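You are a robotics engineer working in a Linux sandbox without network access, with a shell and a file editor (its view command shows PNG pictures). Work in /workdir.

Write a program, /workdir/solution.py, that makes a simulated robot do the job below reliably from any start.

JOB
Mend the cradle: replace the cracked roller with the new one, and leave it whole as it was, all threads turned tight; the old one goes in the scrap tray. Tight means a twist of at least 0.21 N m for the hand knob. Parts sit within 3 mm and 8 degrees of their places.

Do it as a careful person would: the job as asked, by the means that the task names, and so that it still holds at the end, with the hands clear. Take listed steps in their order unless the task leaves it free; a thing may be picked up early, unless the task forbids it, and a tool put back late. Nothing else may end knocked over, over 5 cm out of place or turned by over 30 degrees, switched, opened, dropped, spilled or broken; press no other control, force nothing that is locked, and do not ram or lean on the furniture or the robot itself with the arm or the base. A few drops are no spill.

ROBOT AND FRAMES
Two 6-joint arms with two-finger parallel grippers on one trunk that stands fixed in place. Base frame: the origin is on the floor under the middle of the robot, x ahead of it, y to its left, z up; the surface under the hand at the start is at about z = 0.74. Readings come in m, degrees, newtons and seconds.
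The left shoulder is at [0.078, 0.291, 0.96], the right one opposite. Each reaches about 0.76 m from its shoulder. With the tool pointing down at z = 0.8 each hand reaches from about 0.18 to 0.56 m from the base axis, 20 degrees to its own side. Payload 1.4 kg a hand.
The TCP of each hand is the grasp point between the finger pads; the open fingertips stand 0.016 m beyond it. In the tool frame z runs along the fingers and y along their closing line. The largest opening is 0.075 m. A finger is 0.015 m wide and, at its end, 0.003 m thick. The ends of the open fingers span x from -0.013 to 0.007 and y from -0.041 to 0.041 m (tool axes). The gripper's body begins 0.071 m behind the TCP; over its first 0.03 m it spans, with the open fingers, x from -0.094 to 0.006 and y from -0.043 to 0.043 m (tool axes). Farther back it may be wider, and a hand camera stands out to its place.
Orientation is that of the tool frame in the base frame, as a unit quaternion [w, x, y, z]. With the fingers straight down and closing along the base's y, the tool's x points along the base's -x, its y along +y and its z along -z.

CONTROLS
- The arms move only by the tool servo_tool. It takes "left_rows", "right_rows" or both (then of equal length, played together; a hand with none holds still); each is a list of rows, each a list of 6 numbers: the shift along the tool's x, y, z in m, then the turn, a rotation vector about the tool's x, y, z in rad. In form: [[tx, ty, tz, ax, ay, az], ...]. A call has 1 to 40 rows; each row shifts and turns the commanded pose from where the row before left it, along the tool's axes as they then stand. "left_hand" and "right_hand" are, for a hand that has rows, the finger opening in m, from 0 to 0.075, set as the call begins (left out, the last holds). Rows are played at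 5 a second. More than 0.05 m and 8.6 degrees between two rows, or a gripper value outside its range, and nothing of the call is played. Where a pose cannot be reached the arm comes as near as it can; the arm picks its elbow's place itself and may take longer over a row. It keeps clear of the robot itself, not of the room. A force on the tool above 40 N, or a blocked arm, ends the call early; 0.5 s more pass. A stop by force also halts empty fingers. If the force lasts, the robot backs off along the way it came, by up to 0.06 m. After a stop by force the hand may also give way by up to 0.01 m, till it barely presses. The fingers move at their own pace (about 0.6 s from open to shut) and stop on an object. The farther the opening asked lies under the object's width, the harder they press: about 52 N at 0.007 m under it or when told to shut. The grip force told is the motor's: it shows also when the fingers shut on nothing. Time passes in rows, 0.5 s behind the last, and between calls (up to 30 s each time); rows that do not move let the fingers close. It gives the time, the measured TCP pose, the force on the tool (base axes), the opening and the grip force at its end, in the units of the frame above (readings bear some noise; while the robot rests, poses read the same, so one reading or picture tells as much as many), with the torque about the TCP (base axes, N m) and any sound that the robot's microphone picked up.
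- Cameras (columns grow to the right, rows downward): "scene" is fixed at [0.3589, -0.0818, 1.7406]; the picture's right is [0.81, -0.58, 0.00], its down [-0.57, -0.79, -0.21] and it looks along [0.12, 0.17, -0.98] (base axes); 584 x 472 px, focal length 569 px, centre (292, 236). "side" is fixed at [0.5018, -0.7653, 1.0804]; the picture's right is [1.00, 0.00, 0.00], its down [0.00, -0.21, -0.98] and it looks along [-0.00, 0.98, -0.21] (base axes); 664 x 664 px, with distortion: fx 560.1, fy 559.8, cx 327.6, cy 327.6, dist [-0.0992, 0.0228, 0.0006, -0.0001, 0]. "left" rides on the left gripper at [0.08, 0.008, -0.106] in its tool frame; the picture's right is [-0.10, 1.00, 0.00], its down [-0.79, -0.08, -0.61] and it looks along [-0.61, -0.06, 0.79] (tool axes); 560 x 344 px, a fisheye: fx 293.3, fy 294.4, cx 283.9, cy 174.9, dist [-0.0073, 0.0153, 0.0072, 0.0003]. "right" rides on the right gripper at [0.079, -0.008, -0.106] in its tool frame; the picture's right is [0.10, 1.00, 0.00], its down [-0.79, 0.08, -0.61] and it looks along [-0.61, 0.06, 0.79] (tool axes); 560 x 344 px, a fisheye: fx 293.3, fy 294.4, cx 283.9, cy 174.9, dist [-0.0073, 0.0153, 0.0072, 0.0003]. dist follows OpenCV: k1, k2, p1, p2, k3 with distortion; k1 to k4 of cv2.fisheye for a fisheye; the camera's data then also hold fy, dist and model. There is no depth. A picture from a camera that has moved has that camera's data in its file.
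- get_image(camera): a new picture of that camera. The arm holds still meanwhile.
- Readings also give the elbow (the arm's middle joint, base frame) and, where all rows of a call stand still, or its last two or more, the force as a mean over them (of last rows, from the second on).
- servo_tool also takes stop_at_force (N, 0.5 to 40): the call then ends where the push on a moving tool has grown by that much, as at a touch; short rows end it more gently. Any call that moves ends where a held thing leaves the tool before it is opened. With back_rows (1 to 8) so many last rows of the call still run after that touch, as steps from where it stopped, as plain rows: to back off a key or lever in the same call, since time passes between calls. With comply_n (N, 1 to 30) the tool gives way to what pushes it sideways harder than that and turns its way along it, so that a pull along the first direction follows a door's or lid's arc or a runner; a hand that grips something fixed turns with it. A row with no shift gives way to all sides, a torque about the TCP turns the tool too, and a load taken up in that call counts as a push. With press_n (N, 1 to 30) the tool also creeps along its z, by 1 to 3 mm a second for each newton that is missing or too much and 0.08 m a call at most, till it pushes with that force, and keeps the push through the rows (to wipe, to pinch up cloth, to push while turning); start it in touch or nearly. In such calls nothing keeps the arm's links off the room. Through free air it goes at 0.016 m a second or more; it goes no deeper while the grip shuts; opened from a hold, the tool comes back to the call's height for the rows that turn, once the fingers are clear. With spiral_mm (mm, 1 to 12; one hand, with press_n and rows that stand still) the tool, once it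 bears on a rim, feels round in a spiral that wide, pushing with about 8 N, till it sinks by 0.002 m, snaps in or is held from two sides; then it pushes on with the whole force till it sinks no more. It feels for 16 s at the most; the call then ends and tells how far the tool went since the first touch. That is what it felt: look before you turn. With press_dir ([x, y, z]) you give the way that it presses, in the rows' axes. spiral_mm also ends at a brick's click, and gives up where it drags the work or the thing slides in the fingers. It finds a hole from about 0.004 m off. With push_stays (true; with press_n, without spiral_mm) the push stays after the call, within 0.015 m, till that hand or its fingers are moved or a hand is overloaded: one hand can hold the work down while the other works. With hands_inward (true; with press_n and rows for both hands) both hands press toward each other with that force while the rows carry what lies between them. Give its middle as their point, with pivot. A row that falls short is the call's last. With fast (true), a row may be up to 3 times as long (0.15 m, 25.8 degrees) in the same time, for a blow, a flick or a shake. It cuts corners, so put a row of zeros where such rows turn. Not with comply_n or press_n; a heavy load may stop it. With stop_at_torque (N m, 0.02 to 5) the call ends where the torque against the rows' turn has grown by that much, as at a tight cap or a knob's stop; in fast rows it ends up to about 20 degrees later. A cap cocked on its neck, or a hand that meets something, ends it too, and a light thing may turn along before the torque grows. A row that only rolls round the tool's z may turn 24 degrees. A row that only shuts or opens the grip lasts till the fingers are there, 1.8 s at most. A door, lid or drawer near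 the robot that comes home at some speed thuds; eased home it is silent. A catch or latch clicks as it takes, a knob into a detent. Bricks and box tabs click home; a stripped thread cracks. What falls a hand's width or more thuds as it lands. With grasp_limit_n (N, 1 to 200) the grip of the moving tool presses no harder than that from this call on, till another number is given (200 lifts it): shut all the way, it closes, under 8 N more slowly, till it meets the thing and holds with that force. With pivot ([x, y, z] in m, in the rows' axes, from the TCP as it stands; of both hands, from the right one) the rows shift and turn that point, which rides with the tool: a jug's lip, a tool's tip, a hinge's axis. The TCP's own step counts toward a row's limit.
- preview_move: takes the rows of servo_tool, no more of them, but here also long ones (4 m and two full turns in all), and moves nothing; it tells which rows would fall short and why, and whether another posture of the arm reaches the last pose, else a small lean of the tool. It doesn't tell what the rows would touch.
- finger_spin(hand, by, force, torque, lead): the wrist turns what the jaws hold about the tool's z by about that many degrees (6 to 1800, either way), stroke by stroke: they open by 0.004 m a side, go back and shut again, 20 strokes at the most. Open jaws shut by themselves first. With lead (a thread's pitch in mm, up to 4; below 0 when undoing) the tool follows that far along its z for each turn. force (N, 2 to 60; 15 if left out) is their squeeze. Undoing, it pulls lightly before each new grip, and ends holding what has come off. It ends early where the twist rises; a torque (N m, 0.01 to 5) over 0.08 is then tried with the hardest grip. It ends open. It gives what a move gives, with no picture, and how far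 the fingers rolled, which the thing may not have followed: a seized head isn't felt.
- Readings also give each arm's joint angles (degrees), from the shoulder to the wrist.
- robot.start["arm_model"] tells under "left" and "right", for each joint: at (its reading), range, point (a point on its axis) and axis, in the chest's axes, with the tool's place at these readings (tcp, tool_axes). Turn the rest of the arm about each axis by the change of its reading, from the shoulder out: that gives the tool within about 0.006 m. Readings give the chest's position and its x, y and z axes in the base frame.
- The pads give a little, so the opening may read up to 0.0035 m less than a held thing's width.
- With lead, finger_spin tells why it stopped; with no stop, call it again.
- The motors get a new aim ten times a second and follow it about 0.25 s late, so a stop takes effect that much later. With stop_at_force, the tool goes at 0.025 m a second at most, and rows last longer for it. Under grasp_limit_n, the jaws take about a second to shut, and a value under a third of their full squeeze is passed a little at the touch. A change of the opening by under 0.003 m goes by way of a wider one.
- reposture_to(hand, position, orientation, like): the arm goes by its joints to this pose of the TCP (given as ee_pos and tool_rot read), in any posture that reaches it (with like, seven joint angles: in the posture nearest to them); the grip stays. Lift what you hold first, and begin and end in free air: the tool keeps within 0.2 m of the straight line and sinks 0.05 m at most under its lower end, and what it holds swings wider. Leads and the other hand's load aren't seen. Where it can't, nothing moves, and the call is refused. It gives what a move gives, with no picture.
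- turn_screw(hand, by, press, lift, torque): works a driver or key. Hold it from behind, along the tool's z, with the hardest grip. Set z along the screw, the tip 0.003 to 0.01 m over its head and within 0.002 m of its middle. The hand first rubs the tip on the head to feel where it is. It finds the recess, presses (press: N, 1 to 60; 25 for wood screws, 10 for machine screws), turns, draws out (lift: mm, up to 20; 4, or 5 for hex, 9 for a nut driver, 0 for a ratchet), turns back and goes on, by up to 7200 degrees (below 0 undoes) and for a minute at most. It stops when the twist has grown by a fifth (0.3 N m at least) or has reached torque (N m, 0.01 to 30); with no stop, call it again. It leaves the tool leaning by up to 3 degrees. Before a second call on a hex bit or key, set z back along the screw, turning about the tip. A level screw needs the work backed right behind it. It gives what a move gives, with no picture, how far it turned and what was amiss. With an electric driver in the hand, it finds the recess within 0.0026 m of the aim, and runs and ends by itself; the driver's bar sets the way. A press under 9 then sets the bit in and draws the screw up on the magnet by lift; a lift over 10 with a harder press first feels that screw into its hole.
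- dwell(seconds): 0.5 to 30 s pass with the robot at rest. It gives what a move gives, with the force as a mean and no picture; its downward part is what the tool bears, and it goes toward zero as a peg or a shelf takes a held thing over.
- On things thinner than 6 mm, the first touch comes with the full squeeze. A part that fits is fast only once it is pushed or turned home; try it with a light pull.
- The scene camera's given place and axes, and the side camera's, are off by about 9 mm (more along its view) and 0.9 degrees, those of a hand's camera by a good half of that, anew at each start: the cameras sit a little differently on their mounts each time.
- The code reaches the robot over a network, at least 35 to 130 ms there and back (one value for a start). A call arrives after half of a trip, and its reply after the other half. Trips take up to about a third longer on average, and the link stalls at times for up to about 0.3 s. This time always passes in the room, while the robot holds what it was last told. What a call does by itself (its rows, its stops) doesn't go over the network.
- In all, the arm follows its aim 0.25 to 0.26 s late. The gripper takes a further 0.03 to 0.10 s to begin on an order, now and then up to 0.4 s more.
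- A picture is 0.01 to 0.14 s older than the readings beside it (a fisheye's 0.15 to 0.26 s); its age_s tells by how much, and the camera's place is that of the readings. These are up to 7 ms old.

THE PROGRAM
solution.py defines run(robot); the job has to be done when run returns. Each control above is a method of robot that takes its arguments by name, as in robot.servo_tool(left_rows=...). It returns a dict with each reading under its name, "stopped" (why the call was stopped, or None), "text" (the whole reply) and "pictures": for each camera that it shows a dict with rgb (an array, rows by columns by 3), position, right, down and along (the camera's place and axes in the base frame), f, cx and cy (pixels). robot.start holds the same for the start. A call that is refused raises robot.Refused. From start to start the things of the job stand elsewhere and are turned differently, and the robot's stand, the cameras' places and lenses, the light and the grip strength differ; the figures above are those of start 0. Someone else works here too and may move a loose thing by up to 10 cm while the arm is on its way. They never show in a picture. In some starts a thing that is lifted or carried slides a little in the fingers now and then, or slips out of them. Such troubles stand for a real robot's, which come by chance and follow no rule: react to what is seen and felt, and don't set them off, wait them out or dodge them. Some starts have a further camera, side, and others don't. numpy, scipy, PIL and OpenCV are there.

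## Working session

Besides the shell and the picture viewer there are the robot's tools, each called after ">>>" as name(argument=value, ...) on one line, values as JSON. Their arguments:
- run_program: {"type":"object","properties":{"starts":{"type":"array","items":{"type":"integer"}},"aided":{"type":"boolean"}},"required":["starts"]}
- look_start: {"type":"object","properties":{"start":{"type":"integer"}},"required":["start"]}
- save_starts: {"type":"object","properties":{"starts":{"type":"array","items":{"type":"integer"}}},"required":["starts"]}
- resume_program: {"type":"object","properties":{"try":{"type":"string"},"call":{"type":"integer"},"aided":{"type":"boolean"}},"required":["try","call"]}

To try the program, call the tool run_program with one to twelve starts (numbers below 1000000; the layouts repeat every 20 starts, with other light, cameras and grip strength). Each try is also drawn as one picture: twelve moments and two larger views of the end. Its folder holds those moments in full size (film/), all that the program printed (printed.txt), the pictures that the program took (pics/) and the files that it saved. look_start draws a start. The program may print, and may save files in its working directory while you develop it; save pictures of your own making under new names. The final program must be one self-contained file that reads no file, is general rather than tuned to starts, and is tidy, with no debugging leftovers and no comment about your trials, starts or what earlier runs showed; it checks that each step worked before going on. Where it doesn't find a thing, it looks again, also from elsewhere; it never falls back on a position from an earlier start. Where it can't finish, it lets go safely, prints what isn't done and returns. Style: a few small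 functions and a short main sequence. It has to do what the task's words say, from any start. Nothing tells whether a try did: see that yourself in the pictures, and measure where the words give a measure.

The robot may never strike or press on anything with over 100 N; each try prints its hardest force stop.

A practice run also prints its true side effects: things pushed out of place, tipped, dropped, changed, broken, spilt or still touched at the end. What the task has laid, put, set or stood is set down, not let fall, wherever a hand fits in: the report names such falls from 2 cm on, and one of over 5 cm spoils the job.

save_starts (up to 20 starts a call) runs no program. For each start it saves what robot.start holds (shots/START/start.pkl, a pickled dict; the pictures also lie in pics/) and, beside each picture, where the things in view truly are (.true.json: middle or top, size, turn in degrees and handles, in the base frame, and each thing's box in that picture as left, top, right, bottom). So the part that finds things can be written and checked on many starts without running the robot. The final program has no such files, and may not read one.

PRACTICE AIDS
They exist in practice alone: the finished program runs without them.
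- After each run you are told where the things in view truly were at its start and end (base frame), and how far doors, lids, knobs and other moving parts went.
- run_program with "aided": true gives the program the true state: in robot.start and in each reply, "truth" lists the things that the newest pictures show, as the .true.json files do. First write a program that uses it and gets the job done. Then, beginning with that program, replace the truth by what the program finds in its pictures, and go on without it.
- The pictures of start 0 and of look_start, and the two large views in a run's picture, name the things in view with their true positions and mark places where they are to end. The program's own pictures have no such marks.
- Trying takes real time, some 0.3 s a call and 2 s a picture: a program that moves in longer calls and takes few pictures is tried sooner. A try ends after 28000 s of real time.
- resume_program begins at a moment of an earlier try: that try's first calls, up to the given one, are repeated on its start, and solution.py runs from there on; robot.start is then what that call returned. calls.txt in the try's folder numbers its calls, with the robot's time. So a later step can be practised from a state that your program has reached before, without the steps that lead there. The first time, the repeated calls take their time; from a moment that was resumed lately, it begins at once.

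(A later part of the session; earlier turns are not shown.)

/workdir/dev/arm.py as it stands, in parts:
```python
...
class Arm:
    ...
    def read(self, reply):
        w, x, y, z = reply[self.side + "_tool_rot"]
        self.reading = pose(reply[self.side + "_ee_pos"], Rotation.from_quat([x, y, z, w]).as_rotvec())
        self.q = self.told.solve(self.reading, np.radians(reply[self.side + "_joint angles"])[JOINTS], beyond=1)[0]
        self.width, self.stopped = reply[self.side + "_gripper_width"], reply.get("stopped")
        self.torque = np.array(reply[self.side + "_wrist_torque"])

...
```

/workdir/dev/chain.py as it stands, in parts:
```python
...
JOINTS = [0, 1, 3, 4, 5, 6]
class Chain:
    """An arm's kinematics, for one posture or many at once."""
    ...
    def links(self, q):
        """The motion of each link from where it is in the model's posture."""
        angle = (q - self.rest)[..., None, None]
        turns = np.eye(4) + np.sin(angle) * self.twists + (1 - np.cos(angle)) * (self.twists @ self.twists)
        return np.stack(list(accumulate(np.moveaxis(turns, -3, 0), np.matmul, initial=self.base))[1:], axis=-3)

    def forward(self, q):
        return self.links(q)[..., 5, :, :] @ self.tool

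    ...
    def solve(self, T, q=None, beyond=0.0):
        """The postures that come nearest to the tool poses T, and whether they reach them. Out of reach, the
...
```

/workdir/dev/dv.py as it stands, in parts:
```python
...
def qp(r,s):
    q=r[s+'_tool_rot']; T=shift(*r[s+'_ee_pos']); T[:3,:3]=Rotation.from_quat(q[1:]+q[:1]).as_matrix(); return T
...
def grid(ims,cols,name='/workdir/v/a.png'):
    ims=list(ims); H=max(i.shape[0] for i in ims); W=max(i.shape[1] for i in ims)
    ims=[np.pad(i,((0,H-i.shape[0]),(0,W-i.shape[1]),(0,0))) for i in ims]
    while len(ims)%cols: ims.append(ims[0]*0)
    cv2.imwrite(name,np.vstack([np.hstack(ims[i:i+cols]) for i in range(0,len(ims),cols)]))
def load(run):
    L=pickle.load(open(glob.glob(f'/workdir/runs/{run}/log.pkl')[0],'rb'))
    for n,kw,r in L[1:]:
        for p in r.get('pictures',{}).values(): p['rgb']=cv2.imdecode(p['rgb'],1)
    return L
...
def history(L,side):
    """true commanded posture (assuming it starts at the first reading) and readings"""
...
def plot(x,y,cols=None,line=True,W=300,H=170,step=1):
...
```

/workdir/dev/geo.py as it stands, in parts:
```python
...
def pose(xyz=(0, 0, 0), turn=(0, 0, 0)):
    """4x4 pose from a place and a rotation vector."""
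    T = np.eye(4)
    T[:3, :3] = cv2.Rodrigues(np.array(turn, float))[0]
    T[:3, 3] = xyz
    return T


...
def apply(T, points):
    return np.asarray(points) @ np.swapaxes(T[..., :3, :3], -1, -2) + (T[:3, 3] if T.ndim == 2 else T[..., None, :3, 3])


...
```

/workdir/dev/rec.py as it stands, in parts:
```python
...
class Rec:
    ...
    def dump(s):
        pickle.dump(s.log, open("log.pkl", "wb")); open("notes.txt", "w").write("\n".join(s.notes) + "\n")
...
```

```bash
cd /workdir/runs; cut -c1-200 009_start6/notes.txt; echo; cut -c1-200 009_start2/notes.txt | head -50
```

```text
[21 34s] calib right [0.95 0.95 0.96 0.79 0.84 0.95] 3.2 [ 0.22  0.1  -0.59 -0.22  0.81 -2.17] [ 3.72 -3.14  1.93]
[21 34s] knob 0.102 r 0.4 180 0 -5.093791502524047
[24 40s] look 0.76 [ 0.89 -0.05 -0.61 -0.21 -0.19  0.34]
[27 43s] look 0.7 [-0.57 -0.5   0.12 -0.2  -0.03  0.24]
[28 45s] down [ 0.43 -0.05  1.81 -0.1  -0.37  0.21]
[31 54s]   180 start [-1.3   1.72 -2.96] 1 [ 0.92 -1.24 -1.1 ] end [-0.18  1.03 -0.29  1.12 -0.32 -1.08] w 0.0285 knob 0.807 107.0 cradle [0. 0. 0.]
[33 62s]   360 start [-0.86 -0.95  1.66] 0 [-0.86 -0.95  1.66] end [-0.04  0.93  1.44  1.29 -0.29 -2.06] w 0.0285 knob 0.807 -75.0 cradle [0. 0. 0.]
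[35 70s]   540 start [-0.07 -0.76  0.82] 0 [-0.07 -0.76  0.82] end [-0.02  0.24  0.99  0.12  0.1  -2.05] w 0.0285 knob 0.808 105.0 cradle [0. 0. 0.]
[37 79s]   720 start [ 1.84 -0.37  0.29] 0 [ 1.84 -0.37  0.29] end [-0.17  0.05  0.34  0.56  0.07 -2.05] w 0.0287 knob 0.808 -75.0 cradle [0. 0. 0.]
[39 87s]   900 start [0.33 0.62 0.48] 0 [0.33 0.62 0.48] end [-0.41 -1.25  0.41  0.04 -0.15 -1.72] w 0.0287 knob 0.809 105.0 cradle [0. 0. 0.]
[41 96s]   1080 start [ 0.43 -0.67 -0.56] 0 [ 0.43 -0.67 -0.56] end [-0.11  0.5  -0.33  1.2  -0.4  -2.05] w 0.0289 knob 0.81 -75.0 cradle [0. 0. 0.]
[43 104s]   1260 start [-0.86 -0.17  0.43] 0 [-0.86 -0.17  0.43] end [-0.21 -0.37  0.45  0.04 -0.14 -1.48] w 0.0287 knob 0.81 105.0 cradle [0. 0. 0.]
[45 112s]   1440 start [ 1.05 -0.27  0.49] 0 [ 1.05 -0.27  0.49] end [-0.15 -0.05  0.03  0.11 -0.43 -1.72] w 0.029 knob 0.811 -75.0 cradle [0. 0. 0.]
[48 122s]   1620 start [-1.68  1.32 -0.63] 1 [ 1.04 -0.01  0.82] end [-0.35 -0.53  1.73  0.93 -0.49 -1.08] w 0.0288 knob 0.812 106.0 cradle [0. 0. 0.]
[54 136s]   1800 start [ 1.76 -1.15  1.62] 4 [1.47 1.67 0.28] end [-0.39 -3.16  0.13 -0.78 -0.05 -1.4 ] w 0.0285 knob 0.812 -74.0 cradle [0. 0. 0.]
[56 145s]   1980 start [-0.19  1.41 -2.58] 0 [-0.19  1.41 -2.58] end [-0.17 -2.17 -2.14 -0.42 -0.01 -1.72] w 0.0286 knob 0.813 105.0 cradle [0. 0. 0.]
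[57 147s]    pull 0.0 0.813 0
[60 157s]   2160 start [ 0.66 -0.79  0.88] 0 [ 0.66 -0.79  0.88] end [-0.16 -0.27  0.73 -0.24 -0.22 -1.71] w 0.0287 knob 0.813 -75.0 cradle [0. 0. 0.]
[61 159s]    pull 0.5 0.813 0
[64 168s]   2340 start [-0.56  0.1  -0.54] 0 [-0.56  0.1  -0.54] end [-2.12 -1.11  4.95  0.1  -0.06 -1.48] w 0.0287 knob 0.819 105.0 cradle [0. 0. 0.]
[65 170s]    pull 8.6 0.827 0
[70 179s] STOP stopped in row 4 (right hand): the force on the tool passed its limit at 43 N (the readings are from after the stop); the commanded pose is now the measured one
[72 182s] STOP stopped in row 4 (right hand): the force on the tool passed its limit at 40 N (the readings are from after the stop); the commanded pose is now the measured one
[74 186s] STOP stopped in row 13 (right hand): the force on the tool passed its limit at 40 N (the readings are from after the stop); the commanded pose is now the measured one
[74 186s] down [-11.75  -1.61  33.95   0.92   2.92   0.55]
[77 189s] laid {'name': 'hand knob', 'centre': [0.321, -0.299, 0.748], 'size': [0.032, 0.032, 0.016], 'yaw': 28.0, 'tilt': 0, 'foot_top_z': [0.74, 0.756]}
[77 189s] knob -0.102 r 0.379 180 0 25.098926954227494
[80 194s] look 0.84 [ 1.74  0.55 -0.68  0.1  -0.29 -0.27]
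[83 197s] look 0.81 [ 0.08  1.89 -0.62  0.25 -0.18 -0.02]
[84 199s] down [ 1.11 -0.76  1.34 -0.19 -0.42  0.04]
[88 209s]   180 start [-2.91  2.61 -2.55] 2 [-1.29 -0.05  2.64] end [-0.55 -2.4   2.66  0.37 -0.15 -1.89] w 0.0302 knob 0.807 106.0 cradle [0. 0. 0.]
[91 219s]   360 start [ 0.86 -2.46 -1.74] 1 [-1.85 -0.14 -0.03] end [-0.12 -3.17  0.07 -0.94 -0.55 -1.67] w 0.0304 knob 0.807 -77.0 cradle [0. 0. 0.]
[97 232s]   540 start [3.43 1.19 3.3 ] 4 [1.9  0.56 0.26] end [-0.6  -1.67  0.01 -0.69 -0.39 -1.06] w 0.0296 knob 0.808 98.0 cradle [0. 0. 0.]
[99 241s]   720 start [1.21 0.45 1.39] 0 [1.21 0.45 1.39] end [-0.38 -1.56  1.04  0.07 -0.13 -2.31] w 0.0289 knob 0.808 -88.0 cradle [0. 0. 0.]
[101 250s]   900 start [-1.9  -0.27  0.27] 0 [-1.9  -0.27  0.27] end [-0.58 -1.9   0.09 -0.14 -0.01 -2.37] w 0.0287 knob 0.809 90.0 cradle [0. 0. 0.]
[103 258s]   1080 start [-0.89 -0.76 -0.64] 0 [-0.89 -0.76 -0.64] end [-0.6  -1.3  -0.92 -0.55  0.11 -1.95] w 0.0286 knob 0.81 -90.0 cradle [0. 0. 0.]
[105 266s]   1260 start [ 0.01 -1.15 -0.97] 0 [ 0.01 -1.15 -0.97] end [-0.81 -0.35 -0.88  0.01  0.21 -1.96] w 0.0288 knob 0.81 90.0 cradle [0. 0. 0.]
[108 276s]   1440 start [ 0.81 -2.18  0.47] 1 [0.85 1.34 1.47] end [-0.19 -2.44  1.26 -0.46 -0.53 -1.12] w 0.0285 knob 0.811 -89.0 cradle [0. 0. 0.]
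[112 288s]   1620 start [-1.08  2.62 -0.62] 2 [0.69 0.77 0.49] end [-0.36 -2.23  0.49 -0.19 -0.11 -1.54] w 0.029 knob 0.812 91.0 cradle [0. 0. 0.]
[114 296s]   1800 start [-0.37  0.46  0.26] 0 [-0.37  0.46  0.26] end [-0.27 -2.18  0.39 -0.9  -0.28 -2.01] w 0.0287 knob 0.812 -90.0 cradle [0. 0. 0.]
[116 304s]   1980 start [1.23 0.55 0.2 ] 0 [1.23 0.55 0.2 ] end [-0.37 -1.67  0.02 -0.04 -0.06 -2.62] w 0.0286 knob 0.813 89.0 cradle [0. 0. 0.]
[117 306s]    pull 0.2 0.813 0
[121 317s]   2160 start [ 1.03 -3.36  0.26] 1 [-1.56  0.7  -0.32] end [ 0.32 -3.02 -0.55 -1.14 -0.44 -1.66] w 0.0287 knob 0.813 -89.0 cradle [0. 0. 0.]
[122 319s]    pull 0.5 0.813 0
[127 332s]   2340 start [-0.16  3.34  1.95] 2 [-1.07  0.29 -0.7 ] end [ 0.43 -2.2  -0.22 -0.46  0.09 -0.71] w 0.0287 knob 0.814 92.0 cradle [0. 0. 0.]
[128 334s]    pull 8.1 0.822 0
[133 343s] STOP stopped in row 4 (right hand): the force on the tool passed its limit at 42 N (the readings are from after the stop); the commanded pose is now the measured one
[137 347s] STOP stopped in row 3 (right hand): the force on the tool passed its limit at 43 N (the readings are from after the stop); the commanded pose is now the measured one
[137 347s] down [-7.43 -3.02 31.02 -1.17  1.57 -0.26]
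[140 351s] laid {'name': 'hand knob', 'centre': [0.297, -0.232, 0.748], 'size': [0.032, 0.032, 0.016], 'yaw': -7.0, 'tilt': 0, 'foot_top_z': [0.74, 0.756]}
[140 351s] file True /workdir/runs/009_start6

[21 34s] calib right [0.98 1.   0.93 0.98 0.98 0.94] 4.6 [-0.82 -0.3   0.12 -1.98 -0.59 -0.14] [ 8.43 -6.55 -0.39]
[21 34s] knob 0.102 r 0.549 120.0 25 27.847730347774586
[24 40s] look 0.97 [ 3.49  3.33 -0.29  0.4  -0.59  0.11]
[26 42s] look 0.94 [ 0.54  1.77 -1.07  0.31 -0.46 -0.01]
[27 44s] down [-0.91 -1.17 -0.37 -0.38 -0.12  0.01]
[29 50s]   120.0 start [ 0.86  0.72 -0.05] 0 [ 0.86  0.72 -0.05] end [-0.96  0.73 -0.41 -0.94 -0.16 -1.2 ] w 0.0296 knob 0.806 116.0 cradle [0. 0. 0.]
[31 57s]   240.0 start [-1.32 -0.32  0.93] 0 [-1.32 -0.32  0.93] end [-0.82 -5.66 -0.03 -1.63  0.35 -1.77] w 0.0305 knob 0.807 -129.0 cradle [ 1.  6. -6.]
[33 62s] STOP stopped in row 5 (right hand): the arm was blocked; the commanded pose is now the measured one
[35 65s] STOP stopped in row 4 (right hand): the arm was blocked; the commanded pose is now the measured one
[37 70s]   360.0 start [-31.4   -6.68  -8.65] 4 [-24.16 -21.11  -7.12] end [-21.88 -25.52  -2.63  -5.88   5.09  -7.31] w 0.0291 knob 0.807 -79.0 cradle [ 56.  74. -75.]
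[43 81s]   480.0 start [44.93 20.76 26.91] 4 [14.04 10.59  4.91] end [ -13.88   -4.8    -9.07   -8.06   -1.54 -119.77] w 0.0001 knob 0.807 -92.0 cradle [ 56.  73. -75.]
[47 87s] STOP stopped in row 4 (right hand): the arm was blocked (hand on something outside); the commanded pose is now the measured one
[49 92s]   600.0 start [13.43 13.45 11.7 ] 4 [ 2.91 10.59  3.58] end [ -3.05 -18.69  -0.56  -3.42   1.87  -0.78] w 0.0 knob 0.807 -97.0 cradle [ 55.  72. -75.]
[52 100s] STOP stopped in row 4 (right hand): the arm was blocked; the commanded pose is now the measured one
[54 104s] STOP stopped in row 4 (right hand): the arm was blocked; the commanded pose is now the measured one
[55 108s]   720.0 start [-24.64 -26.88 -20.91] 4 [-24.09 -22.31 -17.66] end [  1.91  -3.4  -10.32   1.23   2.73 -14.73] w 0.0357 knob 0.807 -2.0 cradle [ 28.  58. -38.]
[58 116s]   840.0 start [4.07 2.17 1.48] 1 [0.3  0.63 0.85] end [  3.9  -10.23  -0.06  -1.6   -0.48  -1.32] w 0.0292 knob 0.808 115.0 cradle [ 28.  58. -38.]
[63 126s]   960.0 start [-3.77 -0.66 -4.05] 3 [-0.61 -0.01 -0.25] end [ -1.08 -13.86  -1.6   -2.51   0.42  -1.93] w 0.0309 knob 0.808 -133.0 cradle [ 31.  63. -45.]
[66 135s]   1080.0 start [ 1.   -2.8   0.89] 1 [ 1.24  0.25 -1.07] end [ -1.6  -12.37  -2.1   -3.63  -0.07  -1.08] w 0.0286 knob 0.809 -25.0 cradle [ 31.  63. -45.]
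[72 147s]   1200.0 start [-0.2 -0.  -4.6] 4 [ 1.52 -4.09 -1.31] end [-1.37 -7.27 -2.2  -2.53 -0.2  -1.26] w 0.0309 knob 0.809 92.0 cradle [ 31.  63. -45.]
[78 160s]   1320.0 start [2.11 0.38 2.57] 4 [-0.97  1.43  0.81] end [ -1.26 -14.11  -0.16  -3.15   0.3   -1.08] w 0.0289 knob 0.809 -160.0 cradle [ 31.  63. -45.]
[82 169s]   1440.0 start [-2.61  0.66 -3.91] 2 [ 0.79 -0.31 -2.37] end [ -0.88 -11.13  -3.5   -2.35   0.26  -1.06] w 0.0303 knob 0.81 -38.0 cradle [ 31.  63. -45.]
[88 182s]   1560.0 start [0.47 0.44 6.35] 4 [ 1.67 -0.51 -1.12] end [-1.36 -8.46 -1.24 -2.79 -0.11 -1.08] w 0.0306 knob 0.81 79.0 cradle [ 31.  63. -45.]
[93 193s]   1680.0 start [-2.21  0.77 -1.51] 3 [-0.92 -0.58 -1.87] end [ -1.59 -11.09  -2.4   -3.64  -0.11  -0.75] w 0.0287 knob 0.811 -161.0 cradle [ 31.  63. -45.]
[95 200s]   1800.0 start [-0.71  0.3  -2.34] 0 [-0.71  0.3  -2.34] end [ -0.52 -13.57  -4.23  -2.17   0.71  -2.66] w 0.031 knob 0.811 -43.0 cradle [ 31.  63. -45.]
[98 208s]   1920.0 start [ 0.18 -1.29 -4.92] 1 [0.01 0.9  1.05] end [ -0.6  -14.82  -0.24  -3.38   0.13  -1.6 ] w 0.029 knob 0.811 67.0 cradle [ 31.  63. -45.]
[103 219s]   2040.0 start [ 3.2  -1.83  1.08] 3 [0.64 0.58 0.79] end [ -0.64 -12.34  -0.59  -2.34   0.21  -1.69] w 0.0303 knob 0.812 -173.0 cradle [ 31.  63. -45.]
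[104 221s]    pull 0.2 0.812 0
[110 234s]   2160.0 start [-0.58  1.63  2.55] 3 [0.14 1.26 0.48] end [ -0.82 -13.53  -1.16  -3.36  -0.19  -1.1 ] w 0.0304 knob 0.812 -61.0 cradle [ 31.  63. -45.]
[111 236s]    pull 0.3 0.812 0
[115 246s]   2280.0 start [-3.94 -0.73 -1.36] 1 [1.29 1.14 0.85] end [-0.57 -9.15  0.14 -2.34 -0.26 -1.82] w 0.0289 knob 0.813 63.0 cradle [ 31.  63. -45.]
[116 248s]    pull 0.6 0.813 0
[120 258s]   2400.0 start [ 1.3  -1.66 -2.02] 1 [-0.39  0.56 -1.7 ] end [ -0.93 -13.34  -2.47  -2.87   0.39  -1.47] w 0.0307 knob 0.813 -176.0 cradle [ 31.  63. -45.]
[121 260s]    pull 0.6 0.813 0
[128 275s]   2520.0 start [0.96 0.64 4.29] 4 [3.05 1.11 6.17] end [-0.43 -9.98  5.11 -2.28 -0.46 -1.15] w 0.0299 knob 0.813 -65.0 cradle [ 31.  63. -45.]
[129 276s]    pull 0.9 0.813 0
[136 291s]   2640.0 start [-0.87  2.25 -1.75] 4 [ 2.03  1.07 -3.69] end [-1.76 -1.87  8.86  0.34  0.1  -0.32] w 0.0298 knob 0.828 57.0 cradle [ 31.  63. -45.]
[137 292s]    pull 10.8 0.838 0
[141 300s] STOP stopped in row 4 (right hand): the arm was blocked (hand on something outside); the commanded pose is now the measured one
[143 302s] STOP stopped in row 4 (right hand): the arm was blocked (hand on something outside); the commanded pose is now the measured one
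[146 307s] STOP stopped in row 12 (right hand): the arm was blocked (hand on something outside); the commanded pose is now the measured one
[146 307s] down [ 3.8  17.8  73.15  5.14 -1.01  1.15]
[149 311s] laid {'name': 'hand knob', 'centre': [0.404, 0.094, 0.806], 'size': [0.032, 0.032, 0.016], 'yaw': -48.0, 'tilt': 0, 'foot_top_z': [0.798, 0.814]}
[149 311s] knob -0.102 r 0.384 180 0 45.406670850623584
[152 315s] look 0.09 [-37.16 -67.92  -2.02   0.19  -0.65  44.03]
[157 321s] look 0.09 [-41.09 -70.68  -2.63   0.17  -0.76  44.17]
[158 323s] down [-0.68  1.97  0.28  0.34  0.12  0.03]
[161 331s]   180 start [-1.5  -3.11 -4.46] 1 [0.76 1.34 0.99] end [-0.05 -1.69 -1.4  -0.89 -0.09 -0.89] w 0.0 knob 0.806 -48.0 cradle [ 32.  63. -45.]
[163 340s]   360 start [-0.37  1.58  0.62] 0 [-0.37  1.58  0.62] end [ 1.38 -1.17  2.12 -0.51 -0.66 -1.67] w 0.0003 knob 0.806 -48.0 cradle [ 32.  63. -45.]
[167 352s]   540 start [1.54 1.83 4.68] 2 [-0.26 -0.03  1.92] end [-2.57 -0.91 -5.11 -0.57  1.12 -0.48] w 0.0001 knob 0.806 -48.0 cradle [ 32.  63. -45.]
```

```bash
cd /workdir/dev; cat > /tmp/a.py <<'E'
exec(open('/workdir/dev/dv.py').read())
L=load('009_start2')
for i,c,q,j,n,r in history(L,'right'):
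    if 26<i<38:
        cr=[t for t in r['truth'] if t['name']=='roller cradle']
        print(i,n,L[i][1].get('right_hand'),'q',q.round(1),'c-q',(c-q).round(1),r['right_ee_pos'],r['right_wrist_force'],r['right_gripper_width'],cr[0]['centre'],cr[0]['yaw'],r['time_s'])
print(L[33][2]['text'][:700]); print(np.array(L[33][1]['right_rows']).round(3))
E
python /tmp/a.py; head -20 ../runs/009_start11/notes.txt | cut -c1-200; ls ../runs/009_start2/film
```

```text
27 7 None q [28.5 53.8 64.1 35.  90.5  0.9] c-q [ 0.3  2.1 -1.9 -0.9  0.9  0.5] [0.5418, -0.0386, 0.8209] [-5.0, -2.7, 0.6] 0.05 [0.443, -0.042, 0.775] -1.0 43.7
28 8 None q [ 31.7  66.2  39.   61.  111.7  61.1] c-q [ 0.4  2.6 -3.1  2.8  1.2  1.5] [0.5427, -0.0325, 0.8197] [-3.9, -2.5, -0.5] 0.05 [0.443, -0.042, 0.775] -1.0 45.9
29 13 0.0 q [ 25.2  64.9  41.4  59.1  68.6 -58.4] c-q [-0.8  2.  -1.7  1.7 -2.1 -1.4] [0.5465, -0.0427, 0.8203] [-5.2, -1.7, 0.2] 0.0296 [0.443, -0.042, 0.775] -1.0 49.7
30 13 0.05 q [ 31.8  66.3  38.4  62.3 112.2  62.1] c-q [ 0.2  2.4 -2.4  2.   0.9  1.4] [0.5405, -0.0335, 0.821] [-6.0, -4.9, -0.8] 0.0494 [0.444, -0.036, 0.775] -7.0 53.0
31 13 0.0 q [ 24.7  65.   40.9  60.3  69.  -58.4] c-q [-0.5  1.7 -0.7  0.  -2.8 -1.4] [0.5467, -0.0489, 0.821] [-6.7, -3.3, -0.4] 0.0305 [0.444, -0.036, 0.775] -7.0 56.6
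32 13 0.05 q [ 33.1  66.9  39.   66.1 110.5  48.6] c-q [-1.2  1.9 -3.  -2.2  2.3 14.9] [0.5103, -0.0394, 0.8108] [-7.3, -5.0, -0.6] 0.0524 [0.465, 0.039, 0.775] -61.0 60.0
33 5 None q [ 31.7  63.4  46.   62.9 114.1  59.5] c-q [0. 0. 0. 0. 0. 0.] [0.5176, -0.0564, 0.8112] [-0.3, 0.6, 2.0] 0.0513 [0.498, 0.031, 0.775] -76.0 62.2
34 4 None q [ 31.4  63.2  45.8  62.8 113.5  59.6] c-q [-0.4 -2.1 -1.4 -7.1 -2.   2.8] [0.5195, -0.0559, 0.8138] [-3.1, -2.4, 0.9] 0.0509 [0.498, 0.031, 0.775] -76.0 63.5
35 4 None q [ 31.2  63.4  45.5  63.1 112.6  59.4] c-q [0. 0. 0. 0. 0. 0.] [0.5186, -0.0557, 0.8126] [0.5, -0.1, 0.0] 0.0513 [0.498, 0.031, 0.775] -76.0 65.4
36 4 None q [ 31.5  63.   45.9  62.5 112.4  59.3] c-q [ 0.6 -1.7 -1.9 -6.5 -1.7  3.1] [0.5184, -0.0525, 0.8143] [0.7, -1.2, -1.2] 0.0511 [0.498, 0.031, 0.775] -76.0 66.8
37 13 0.0 q [ 24.5  62.5  45.8  62.   71.6 -53.2] c-q [ 0.2  2.5 -4.5 -9.9 -6.8 -4.2] [0.5256, -0.067, 0.818] [-15.5, -8.1, -1.6] 0.0291 [0.499, 0.032, 0.775] -76.0 70.5
time_s: 62.2
left_ee_pos: [0.0986, 0.5109, 1.0182]
left_tool_rot: [0.002, -0.645, 0.764, -0.004]
left_wrist_force: [0.2, 0.5, 0.1]
left_wrist_torque: [0.01, -0.01, -0.01]
left_gripper_width: 0.0749
left_finger_force: 0.1
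left_joint angles: [-80.1, -2.4, 0.0, 98.3, 84.2, 89.5, 0.2]
left_elbow: [0.0628, 0.3071, 1.224]
right_ee_pos: [0.5176, -0.0564, 0.8112]
right_tool_rot: [0.195, 0.248, 0.944, -0.099]
right_wrist_force: [-0.3, 0.6, 2.0]
right_wrist_torque: [0.0, 0.08, 0.66]
right_gripper_width: 0.0513
right_finger_force: 17.1
right_joint angles: [31.7, 63.4, 0.0, 46.0, 62.8, 114.1, 59.5]
right_elbow: [0.2773, -0.167, 1.0773]
right joints allow a turn about the tool's z of: [50.0, -30.0]
chest
[[-0.03  0.   -0.02 -0.07 -0.06  0.06]
 [-0.01  0.   -0.   -0.01 -0.02  0.08]
 [-0.01  0.   -0.   -0.01 -0.02  0.08]
 [-0.01  0.01 -0.   -0.01 -0.02  0.08]
 [-0.    0.   -0.   -0.   -0.01  0.03]]
[21 34s] calib left [0.95 0.96 0.97 0.89 0.89 0.96] 5.1 [-0.71 -0.06  0.47  1.33  0.09  0.43] [-6.08  5.94 -1.15]
[21 34s] knob 0.102 r 0.621 60.0 40 -28.701193986276976
[24 41s] look 0.92 [ 0.28 -4.09  1.41 -0.23 -0.05  0.03]
[30 48s] look 0.88 [-1.24 -3.26  0.6  -0.2   0.22 -0.11]
[31 51s] down [-0.25  1.14  0.89 -0.28 -0.11  0.04]
[33 55s]   60.0 start [0.62 0.6  0.95] 0 [0.62 0.6  0.95] end [ 0.46  0.38  1.87 -0.61  0.06 -0.76] w 0.0306 knob 0.806 48.0 cradle [0. 0. 0.]
[35 61s]   120.0 start [-0.52  0.11 -1.27] 0 [-0.52  0.11 -1.27] end [ 0.46  0.49  2.23 -0.27  0.42 -1.37] w 0.0289 knob 0.806 111.0 cradle [0. 0. 0.]
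[37 66s]   180.0 start [-0.1  -0.45 -1.63] 0 [-0.1  -0.45 -1.63] end [ 1.07  1.09  2.3  -0.49 -0.3  -1.08] w 0.03 knob 0.807 170.0 cradle [0. 0. 0.]
[40 73s]   240.0 start [-2.37 -0.81 -2.32] 1 [-0.69 -1.02 -1.43] end [ 2.46  1.19  0.76 -0.19 -0.05 -1.22] w 0.0304 knob 0.807 -130.0 cradle [0. 0. 0.]
[46 84s]   300.0 start [2.56 2.03 4.72] 4 [ 2.93 -1.55  2.21] end [ 5.    0.7   4.24 -0.58 -0.91 -0.5 ] w 0.029 knob 0.807 -70.0 cradle [0. 0. 0.]
[49 91s]   360.0 start [-1.09 -1.58  2.8 ] 1 [-0.72 -1.08 -0.22] end [ 2.68  0.86  0.86  0.   -0.04 -0.77] w 0.03 knob 0.807 -13.0 cradle [0. 0. 0.]
[55 103s]   420.0 start [ 2.23  1.09 -1.55] 4 [ 0.44 -1.26  0.13] end [ 2.55  1.08  1.49 -0.5  -0.66 -0.72] w 0.0305 knob 0.807 49.0 cradle [0. 0. 0.]
[60 112s]   480.0 start [-2.2  -0.84  1.84] 3 [ 0.98 -0.62 -2.9 ] end [ 2.14  1.09  1.72 -0.21 -0.19 -0.85] w 0.0289 knob 0.808 111.0 cradle [0. 1. 0.]
[64 120s]   540.0 start [-0.34  1.25  6.38] 2 [-0.32 -1.02 -1.44] end [ 3.6   0.95  0.44 -0.11 -0.2  -0.81] w 0.0301 knob 0.808 170.0 cradle [0. 1. 0.]
[67 127s]   600.0 start [ 4.02 -4.55  1.95] 1 [-0.01  0.76 -0.98] end [ 0.57  1.29  0.38 -0.36  0.07 -0.79] w 0.0305 knob 0.808 -127.0 cradle [0. 1. 0.]
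[71 135s]   660.0 start [ 5.1   0.57 -1.78] 2 [-0.07 -0.28  1.54] end [ 2.41  0.99  3.3   0.03 -0.54 -0.51] w 0.0285 knob 0.808 -67.0 cradle [0. 1. 0.]
[75 144s]   720.0 start [-0.39 -1.13 -4.18] 2 [ 1.55 -0.94  0.  ] end [ 3.6   1.09  2.11 -0.01 -0.65 -0.41] w 0.0302 knob 0.808 -8.0 cradle [0. 1. 0.]
[79 152s]   780.0 start [-4.74  1.65  6.02] 2 [ 0.22 -0.49 -0.67] end [ 2.74  1.29  0.7  -0.08 -0.3  -1.17] w 0.0307 knob 0.809 51.0 cradle [0. 1. 0.]
[81 157s]   840.0 start [ 0.14  0.7  -2.51] 0 [ 0.14  0.7  -2.51] end [ 0.07  1.58 -1.33 -0.29  0.96 -1.27] w 0.0288 knob 0.809 112.0 cradle [0. 1. 0.]
[84 164s]   900.0 start [-1.44  0.71 -4.69] 1 [ 0.22 -0.98  0.17] end [ 3.32  1.49  2.2  -0.18 -0.66 -0.59] w 0.0305 knob 0.809 172.0 cradle [0. 1. 0.]
00_0s.png
01_22s.png
02_50s.png
03_77s.png
04_102s.png
05_130s.png
06_156s.png
07_197s.png
08_248s.png
09_309s.png
10_389s.png
11_462s.png
```

View /workdir/runs/009_start2/film.png

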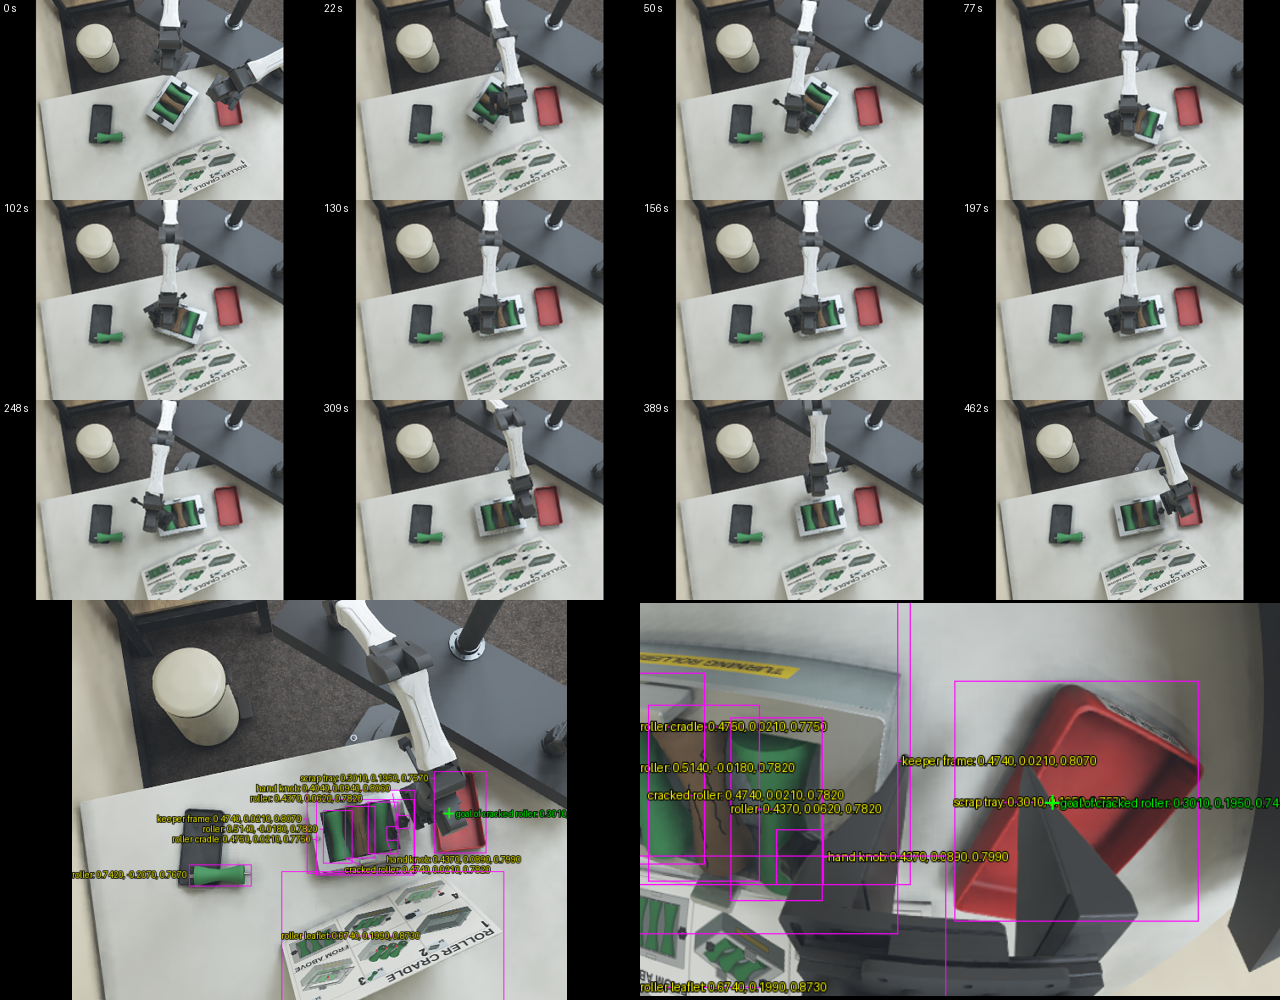

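```bash
cd /workdir/dev; cat > fr2.py <<'E'
exec(open('/workdir/dev/dv.py').read())
def hist(L,side):
    ch=Chain(L[0][2],side); C=qp(L[0][2],side); q=ch.solve(C,ch.rest,beyond=1)[0]; c=q.copy(); out=[]
    for i,(n,kw,r) in enumerate(L):
        if kw.get(side+'_rows'):
            cs=[c]
            for row in kw[side+'_rows']:
                C=C@pose(row[:3],row[3:]); c=ch.solve(C,c,beyond=1)[0]; cs.append(c)
            q0=q; q=ch.solve(qp(r,side),np.radians(r[side+'_joint angles'])[JOINTS],beyond=1)[0]
            if r['stopped']: break
            out.append(dict(i=i,c=np.degrees(cs),q0=np.degrees(q0),q=np.degrees(q),hand=kw.get(side+'_hand'),force=r[side+'_finger_force'],F=r[side+'_wrist_force'],ja=np.array(r[side+'_joint angles'])[JOINTS]))
    return ch,out
if __name__=='__main__':
    D={}
    for run in sorted(glob.glob('../runs/00[789]*')):
        run=run.split('/')[-1]; L=pickle.load(open(f'../runs/{run}/log.pkl','rb'))
        for s in('left','right'):
            ch,o=hist(L,s)
            if len(o)>10: D[run,s]=o
    pickle.dump(D,open('fr.pkl','wb')); print({k:len(v) for k,v in D.items()})
E
time python fr2.py
cat > /tmp/a.py <<'E'
exec(open('/workdir/dev/dv.py').read())
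D=pickle.load(open('fr.pkl','rb')); st=pickle.load(open('../shots/0/start.pkl','rb'))
ims=[]
for j in range(6):
    X=[];Y=[];Cc=[]
    for (run,s),o in D.items():
        ch=Chain(st,s)
        for e in o:
            if e['force']>3: continue
            c=e['c'][:,j]; d=np.diff(c); 
            nz=np.nonzero(abs(d)>.02)[0]
            if not len(nz): continue
            sg=np.sign(d[nz[-1]]); k=nz[-1]
            while k>=0 and d[k]*sg>-.02: k-=1
            if abs(c[-1]-c[k+1])<(6 if k>=0 else 0) or (k<0 and (e['q'][j]-e['q0'][j])*sg<.3): continue
            q=np.radians(e['q']); Lk=ch.links(q); T=ch.forward(q)
            ax=Lk[j,:3,:3]@ch.axes[j]; pt=apply(Lk[j],ch.points[j])
            com=apply(T,[-.04,0,-.13]); tq=np.cross(com-pt,[0,0,-1])@ax
            X.append(tq if j in(1,2,3,4) else e['q'][j]); Y.append(c[-1]-e['q'][j]); Cc.append((0,0,255) if sg>0 else (255,0,0))
    ims.append(plot(X,Y,Cc,False,W=520,H=400)); print(j,len(X),np.min(X),np.max(X))
grid(ims,3)
E
python /tmp/a.py
```

```text
{('007_start0', 'left'): 41, ('007_start0', 'right'): 41, ('007_start1', 'left'): 41, ('007_start1', 'right'): 41, ('007_start10', 'left'): 41, ('007_start10', 'right'): 41, ('007_start12', 'left'): 41, ('007_start12', 'right'): 41, ('007_start17', 'left'): 41, ('007_start17', 'right'): 41, ('007_start19', 'right'): 41, ('007_start2', 'left'): 41, ('007_start2', 'right'): 41, ('007_start3', 'left'): 40, ('007_start3', 'right'): 41, ('007_start4', 'left'): 41, ('007_start4', 'right'): 41, ('007_start5', 'left'): 41, ('007_start5', 'right'): 41, ('007_start7', 'right'): 41, ('007_start9', 'left'): 41, ('007_start9', 'right'): 40, ('008_start2', 'right'): 110, ('008_start4', 'right'): 110, ('009_start11', 'left'): 208, ('009_start19', 'right'): 139, ('009_start2', 'right'):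 22, ('009_start6', 'right'): 58}
0 606 -80.69348548360323 74.9429138738886
1 726 0.1643815501308065 0.5603958948298782
2 856 0.17985352856237496 0.31462015586281317
3 862 -0.013649983519737225 0.07364311403425276
4 650 -0.010716240180512976 0.012592186586060518
5 738 -66.43637187788053 84.85693811058712
real	0m6.220s
user	0m6.264s
sys	0m0.100s
```

View /workdir/v/a.png

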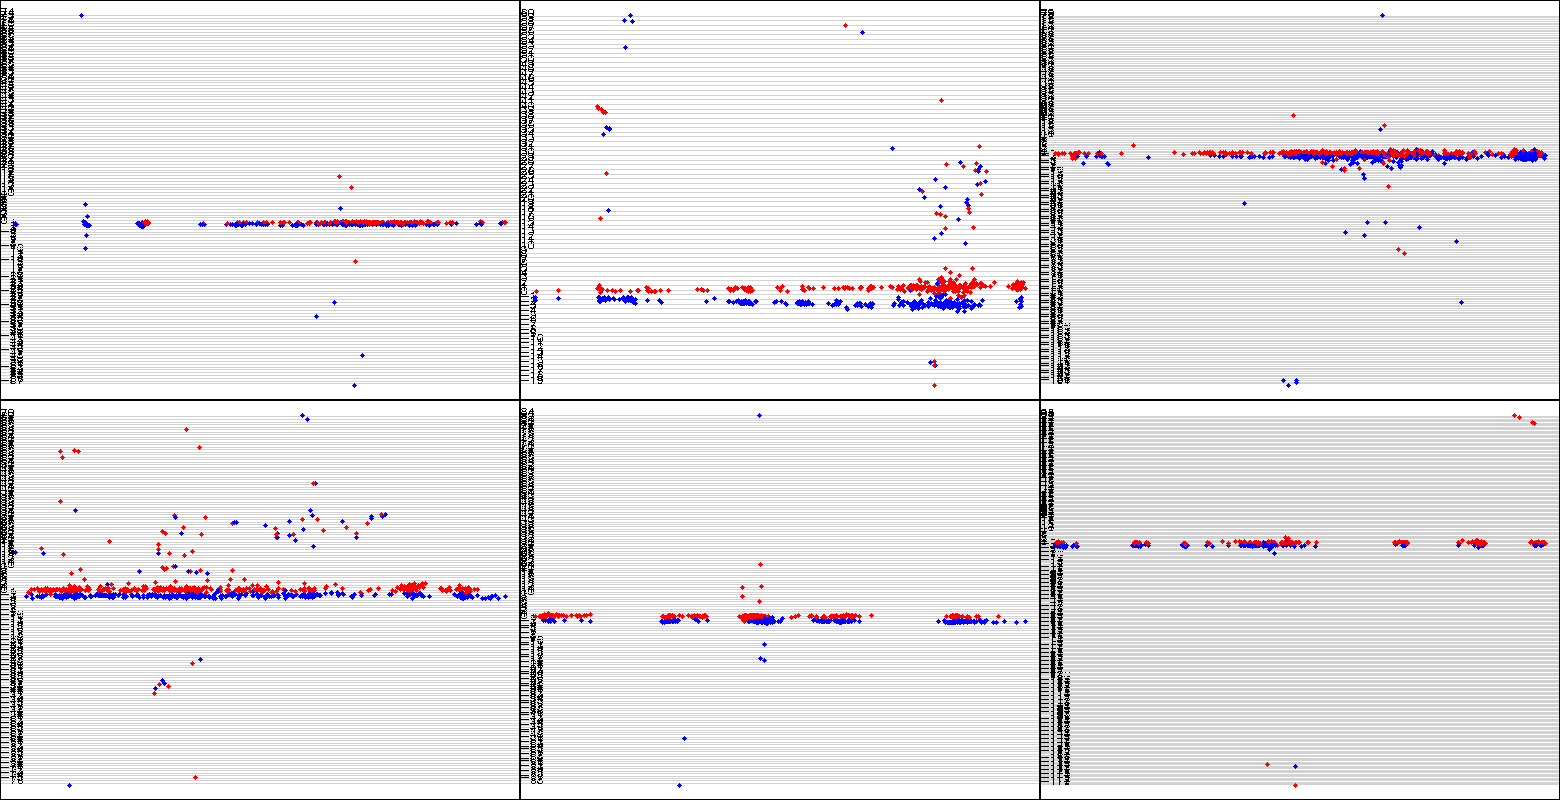

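```bash
cd /workdir/dev; sed -i "s/if e\['force'\]>3: continue/if e['force']>3 or abs(e['c'][-1]-e['q']).max()>4.5 or run<'008' and e['q'][2]<50: continue/" /tmp/a.py; python /tmp/a.py; cat > /tmp/b.py <<'E'
exec(open('/workdir/dev/dv.py').read())
D=pickle.load(open('fr.pkl','rb'))
for e in D['009_start11','left'][20:52]:
    print(e['i'],len(e['c'])-1,e['hand'],'dc',(e['c'][-1]-e['c'][0])[:5].round(2),'dq',(e['q']-e['q0'])[:5].round(2),'c-q',(e['c'][-1]-e['q'])[:5].round(2),'q',e['q'][1:4].round(1))
E
python /tmp/b.py
```

```text
0 382 -80.69348548360323 50.632542432368574
1 404 0.1643815501308065 0.5603958948298782
2 483 0.17985352856237496 0.31462015586281317
3 482 -0.011600578527685469 0.07364311403425276
4 425 -0.010716240180512976 0.012592186586060518
5 441 -65.63829154944673 84.85693811058712
31 7 None dc [-0.02  7.07 -4.77 -0.4  -0.32] dq [-0.16  3.71 -2.98 -1.05 -0.4 ] c-q [-0.31  1.84 -1.53 -0.87 -0.9 ] q [62.9 52.9 25.7]
32 6 None dc [ -3.9    7.6  -15.78  16.29 -20.9 ] dq [ -3.95   7.62 -16.05  13.93 -20.73] c-q [-0.27  1.82 -1.27  1.49 -1.07] q [70.5 36.8 39.6]
33 9 0.0 dc [ 9.31  0.14 -0.07  0.09 44.32] dq [ 8.25 -0.45  0.65 -0.31 41.21] c-q [ 0.79  2.41 -1.99  1.9   2.05] q [70.1 37.5 39.3]
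34 9 0.05 dc [ -9.21  -0.36   0.84  -0.63 -44.49] dq [ -8.09  -0.16   0.98  -0.82 -40.98] c-q [-0.33  2.2  -2.14  2.09 -1.47] q [69.9 38.5 38.5]
35 9 0.0 dc [ 9.15  0.65 -1.08  0.83 44.05] dq [ 8.05  0.76 -2.46  1.96 40.69] c-q [ 0.77  2.09 -0.76  0.96  1.9 ] q [70.7 36.  40.4]
36 9 0.05 dc [ -9.21   0.2   -0.37   0.17 -44.45] dq [ -8.18   0.7   -0.53   0.05 -41.32] c-q [-0.27  1.59 -0.6   1.08 -1.24] q [71.4 35.5 40.5]
37 9 0.0 dc [ 9.29 -0.82  1.75 -1.02 44.69] dq [ 8.18 -1.94  3.26 -2.22 41.65] c-q [ 0.84  2.71 -2.11  2.28  1.81] q [69.4 38.7 38.3]
38 9 0.05 dc [ -9.26   0.1   -0.5    0.45 -44.48] dq [ -7.92   0.73  -0.75   0.89 -41.09] c-q [-0.5   2.08 -1.86  1.84 -1.59] q [70.1 38.  39.1]
39 4 None dc [-0.17 -3.18  0.05 -3.22 -0.19] dq [-0.22 -0.4   0.47 -1.08 -0.77] c-q [-0.44 -0.7  -2.28 -0.29 -1.  ] q [69.7 38.4 38.1]
40 9 0.0 dc [ 9.22  3.69 -1.79  4.33 44.95] dq [ 8.07  0.97 -2.11  1.58 41.84] c-q [ 0.71  2.02 -1.96  2.46  2.11] q [70.7 36.3 39.6]
41 9 0.05 dc [ -9.34   0.36  -1.34   0.88 -44.56] dq [ -8.29  -0.2   -0.56   0.81 -41.12] c-q [-0.35  2.58 -2.74  2.53 -1.33] q [70.5 35.8 40.4]
42 4 None dc [ 1.37  0.47  2.78 -0.55 -0.28] dq [ 0.38  0.97  0.08  0.6  -0.49] c-q [ 0.64  2.08 -0.04  1.38 -1.12] q [71.5 35.9 41. ]
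43 5 None dc [ 0.15 -3.38 -2.39 -3.01 -0.11] dq [ 0.25  0.4  -2.81  0.39 -0.31] c-q [ 0.55 -1.7   0.38 -2.02 -0.93] q [71.9 33.  41.4]
44 5 None dc [-0.25  2.98  1.51  3.41  2.75] dq [-0.04 -0.45  2.57 -0.37  0.67] c-q [ 0.34  1.73 -0.68  1.76  1.15] q [71.4 35.6 41.1]
45 5 None dc [-0.99 -2.92 -1.95 -2.85  0.05] dq [-0.34  0.36 -2.18  0.09  0.2 ] c-q [-0.31 -1.55 -0.45 -1.18  1.  ] q [71.8 33.4 41.1]
46 9 0.0 dc [ 9.23  1.74  2.28  1.79 42.08] dq [ 8.07 -1.37  3.   -2.07 41.59] c-q [ 0.85  1.56 -1.17  2.69  1.5 ] q [70.4 36.4 39.1]
47 9 0.05 dc [ -9.18  -0.52   1.2   -1.09 -44.51] dq [ -7.89  -0.61   1.1    0.31 -41.67] c-q [-0.44  1.64 -1.08  1.29 -1.34] q [69.8 37.5 39.4]
48 4 None dc [-0.13  0.56  1.37 -3.06 -0.02] dq [-0.08  0.13  0.56 -0.85 -0.25] c-q [-0.49  2.08 -0.27 -0.93 -1.11] q [69.9 38.1 38.5]
49 9 0.0 dc [ 9.12  0.89 -3.34  4.39 44.45] dq [ 8.06  1.45 -3.31  2.21 41.82] c-q [ 0.56  1.52 -0.3   1.25  1.51] q [71.4 34.8 40.7]
50 9 0.05 dc [ -9.28  -0.14   0.78  -0.89 -44.5 ] dq [ -8.33  -0.97   2.6   -2.01 -41.61] c-q [-0.39  2.34 -2.12  2.37 -1.38] q [70.4 37.4 38.7]
51 4 None dc [ 1.29 -3.18 -0.06  0.51 -0.37] dq [ 0.34 -0.33 -1.03  1.1  -0.68] c-q [ 0.56 -0.51 -1.16  1.78 -1.06] q [70.1 36.4 39.8]
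52 5 None dc [0.15 3.18 2.38 0.01 2.64] dq [0.1  1.02 0.09 0.84 0.45] c-q [0.62 1.65 1.13 0.95 1.13] q [71.1 36.4 40.7]
53 5 None dc [ 0.08 -3.48 -1.91 -3.48  0.03] dq [ 0.17  0.16 -1.7  -0.32  0.19] c-q [ 0.53 -2.    0.93 -2.21  0.97] q [71.3 34.7 40.4]
54 4 None dc [-1.24 -0.35  0.21  3.48  0.06] dq [-0.39 -0.17  0.25  0.47  0.03] c-q [-0.32 -2.18  0.88  0.8   0.99] q [71.1 35.  40.8]
55 9 0.0 dc [ 9.22  2.77  0.17  0.11 42.15] dq [ 8.09 -1.47  3.38 -2.7  41.57] c-q [ 0.81  2.07 -2.33  3.61  1.58] q [69.7 38.4 38.1]
56 9 0.05 dc [ -9.2   -1.03   2.43  -1.94 -44.45] dq [ -7.96  -1.04   1.78  -0.51 -41.41] c-q [-0.43  2.08 -1.68  2.18 -1.47] q [68.6 40.2 37.6]
57 4 None dc [-0.12  0.49  0.65 -3.08 -0.12] dq [-0.17  1.03 -0.61  0.25 -0.57] c-q [-0.37  1.54 -0.42 -1.15 -1.03] q [69.7 39.6 37.9]
58 4 None dc [-0.04 -3.47 -0.66 -0.8   2.46] dq [-0.04 -0.18  0.08 -1.11  0.19] c-q [-0.37 -1.74 -1.17 -0.84  1.25] q [69.5 39.6 36.8]
59 4 None dc [-0.04 -0.39 -0.34  3.38  0.12] dq [ 0.02 -0.26  0.26 -0.01  0.28] c-q [-0.43 -1.87 -1.76  2.54  1.08] q [69.2 39.9 36.8]
60 9 0.0 dc [ 9.25  4.36 -3.96  3.83 42.15] dq [ 8.16  1.29 -3.5   3.03 41.42] c-q [ 0.67  1.19 -2.22  3.34  1.81] q [70.5 36.4 39.8]
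61 9 0.05 dc [ -9.29  -0.25   1.    -1.05 -44.56] dq [ -8.23  -1.36   1.59  -0.29 -41.44] c-q [-0.38  2.31 -2.81  2.58 -1.31] q [69.1 38.  39.5]
62 4 None dc [ 1.28  0.7   2.81 -3.69 -0.13] dq [ 0.41  0.59  0.89 -0.87 -0.23] c-q [ 0.48  2.42 -0.89 -0.24 -1.22] q [69.7 38.9 38.6]
```

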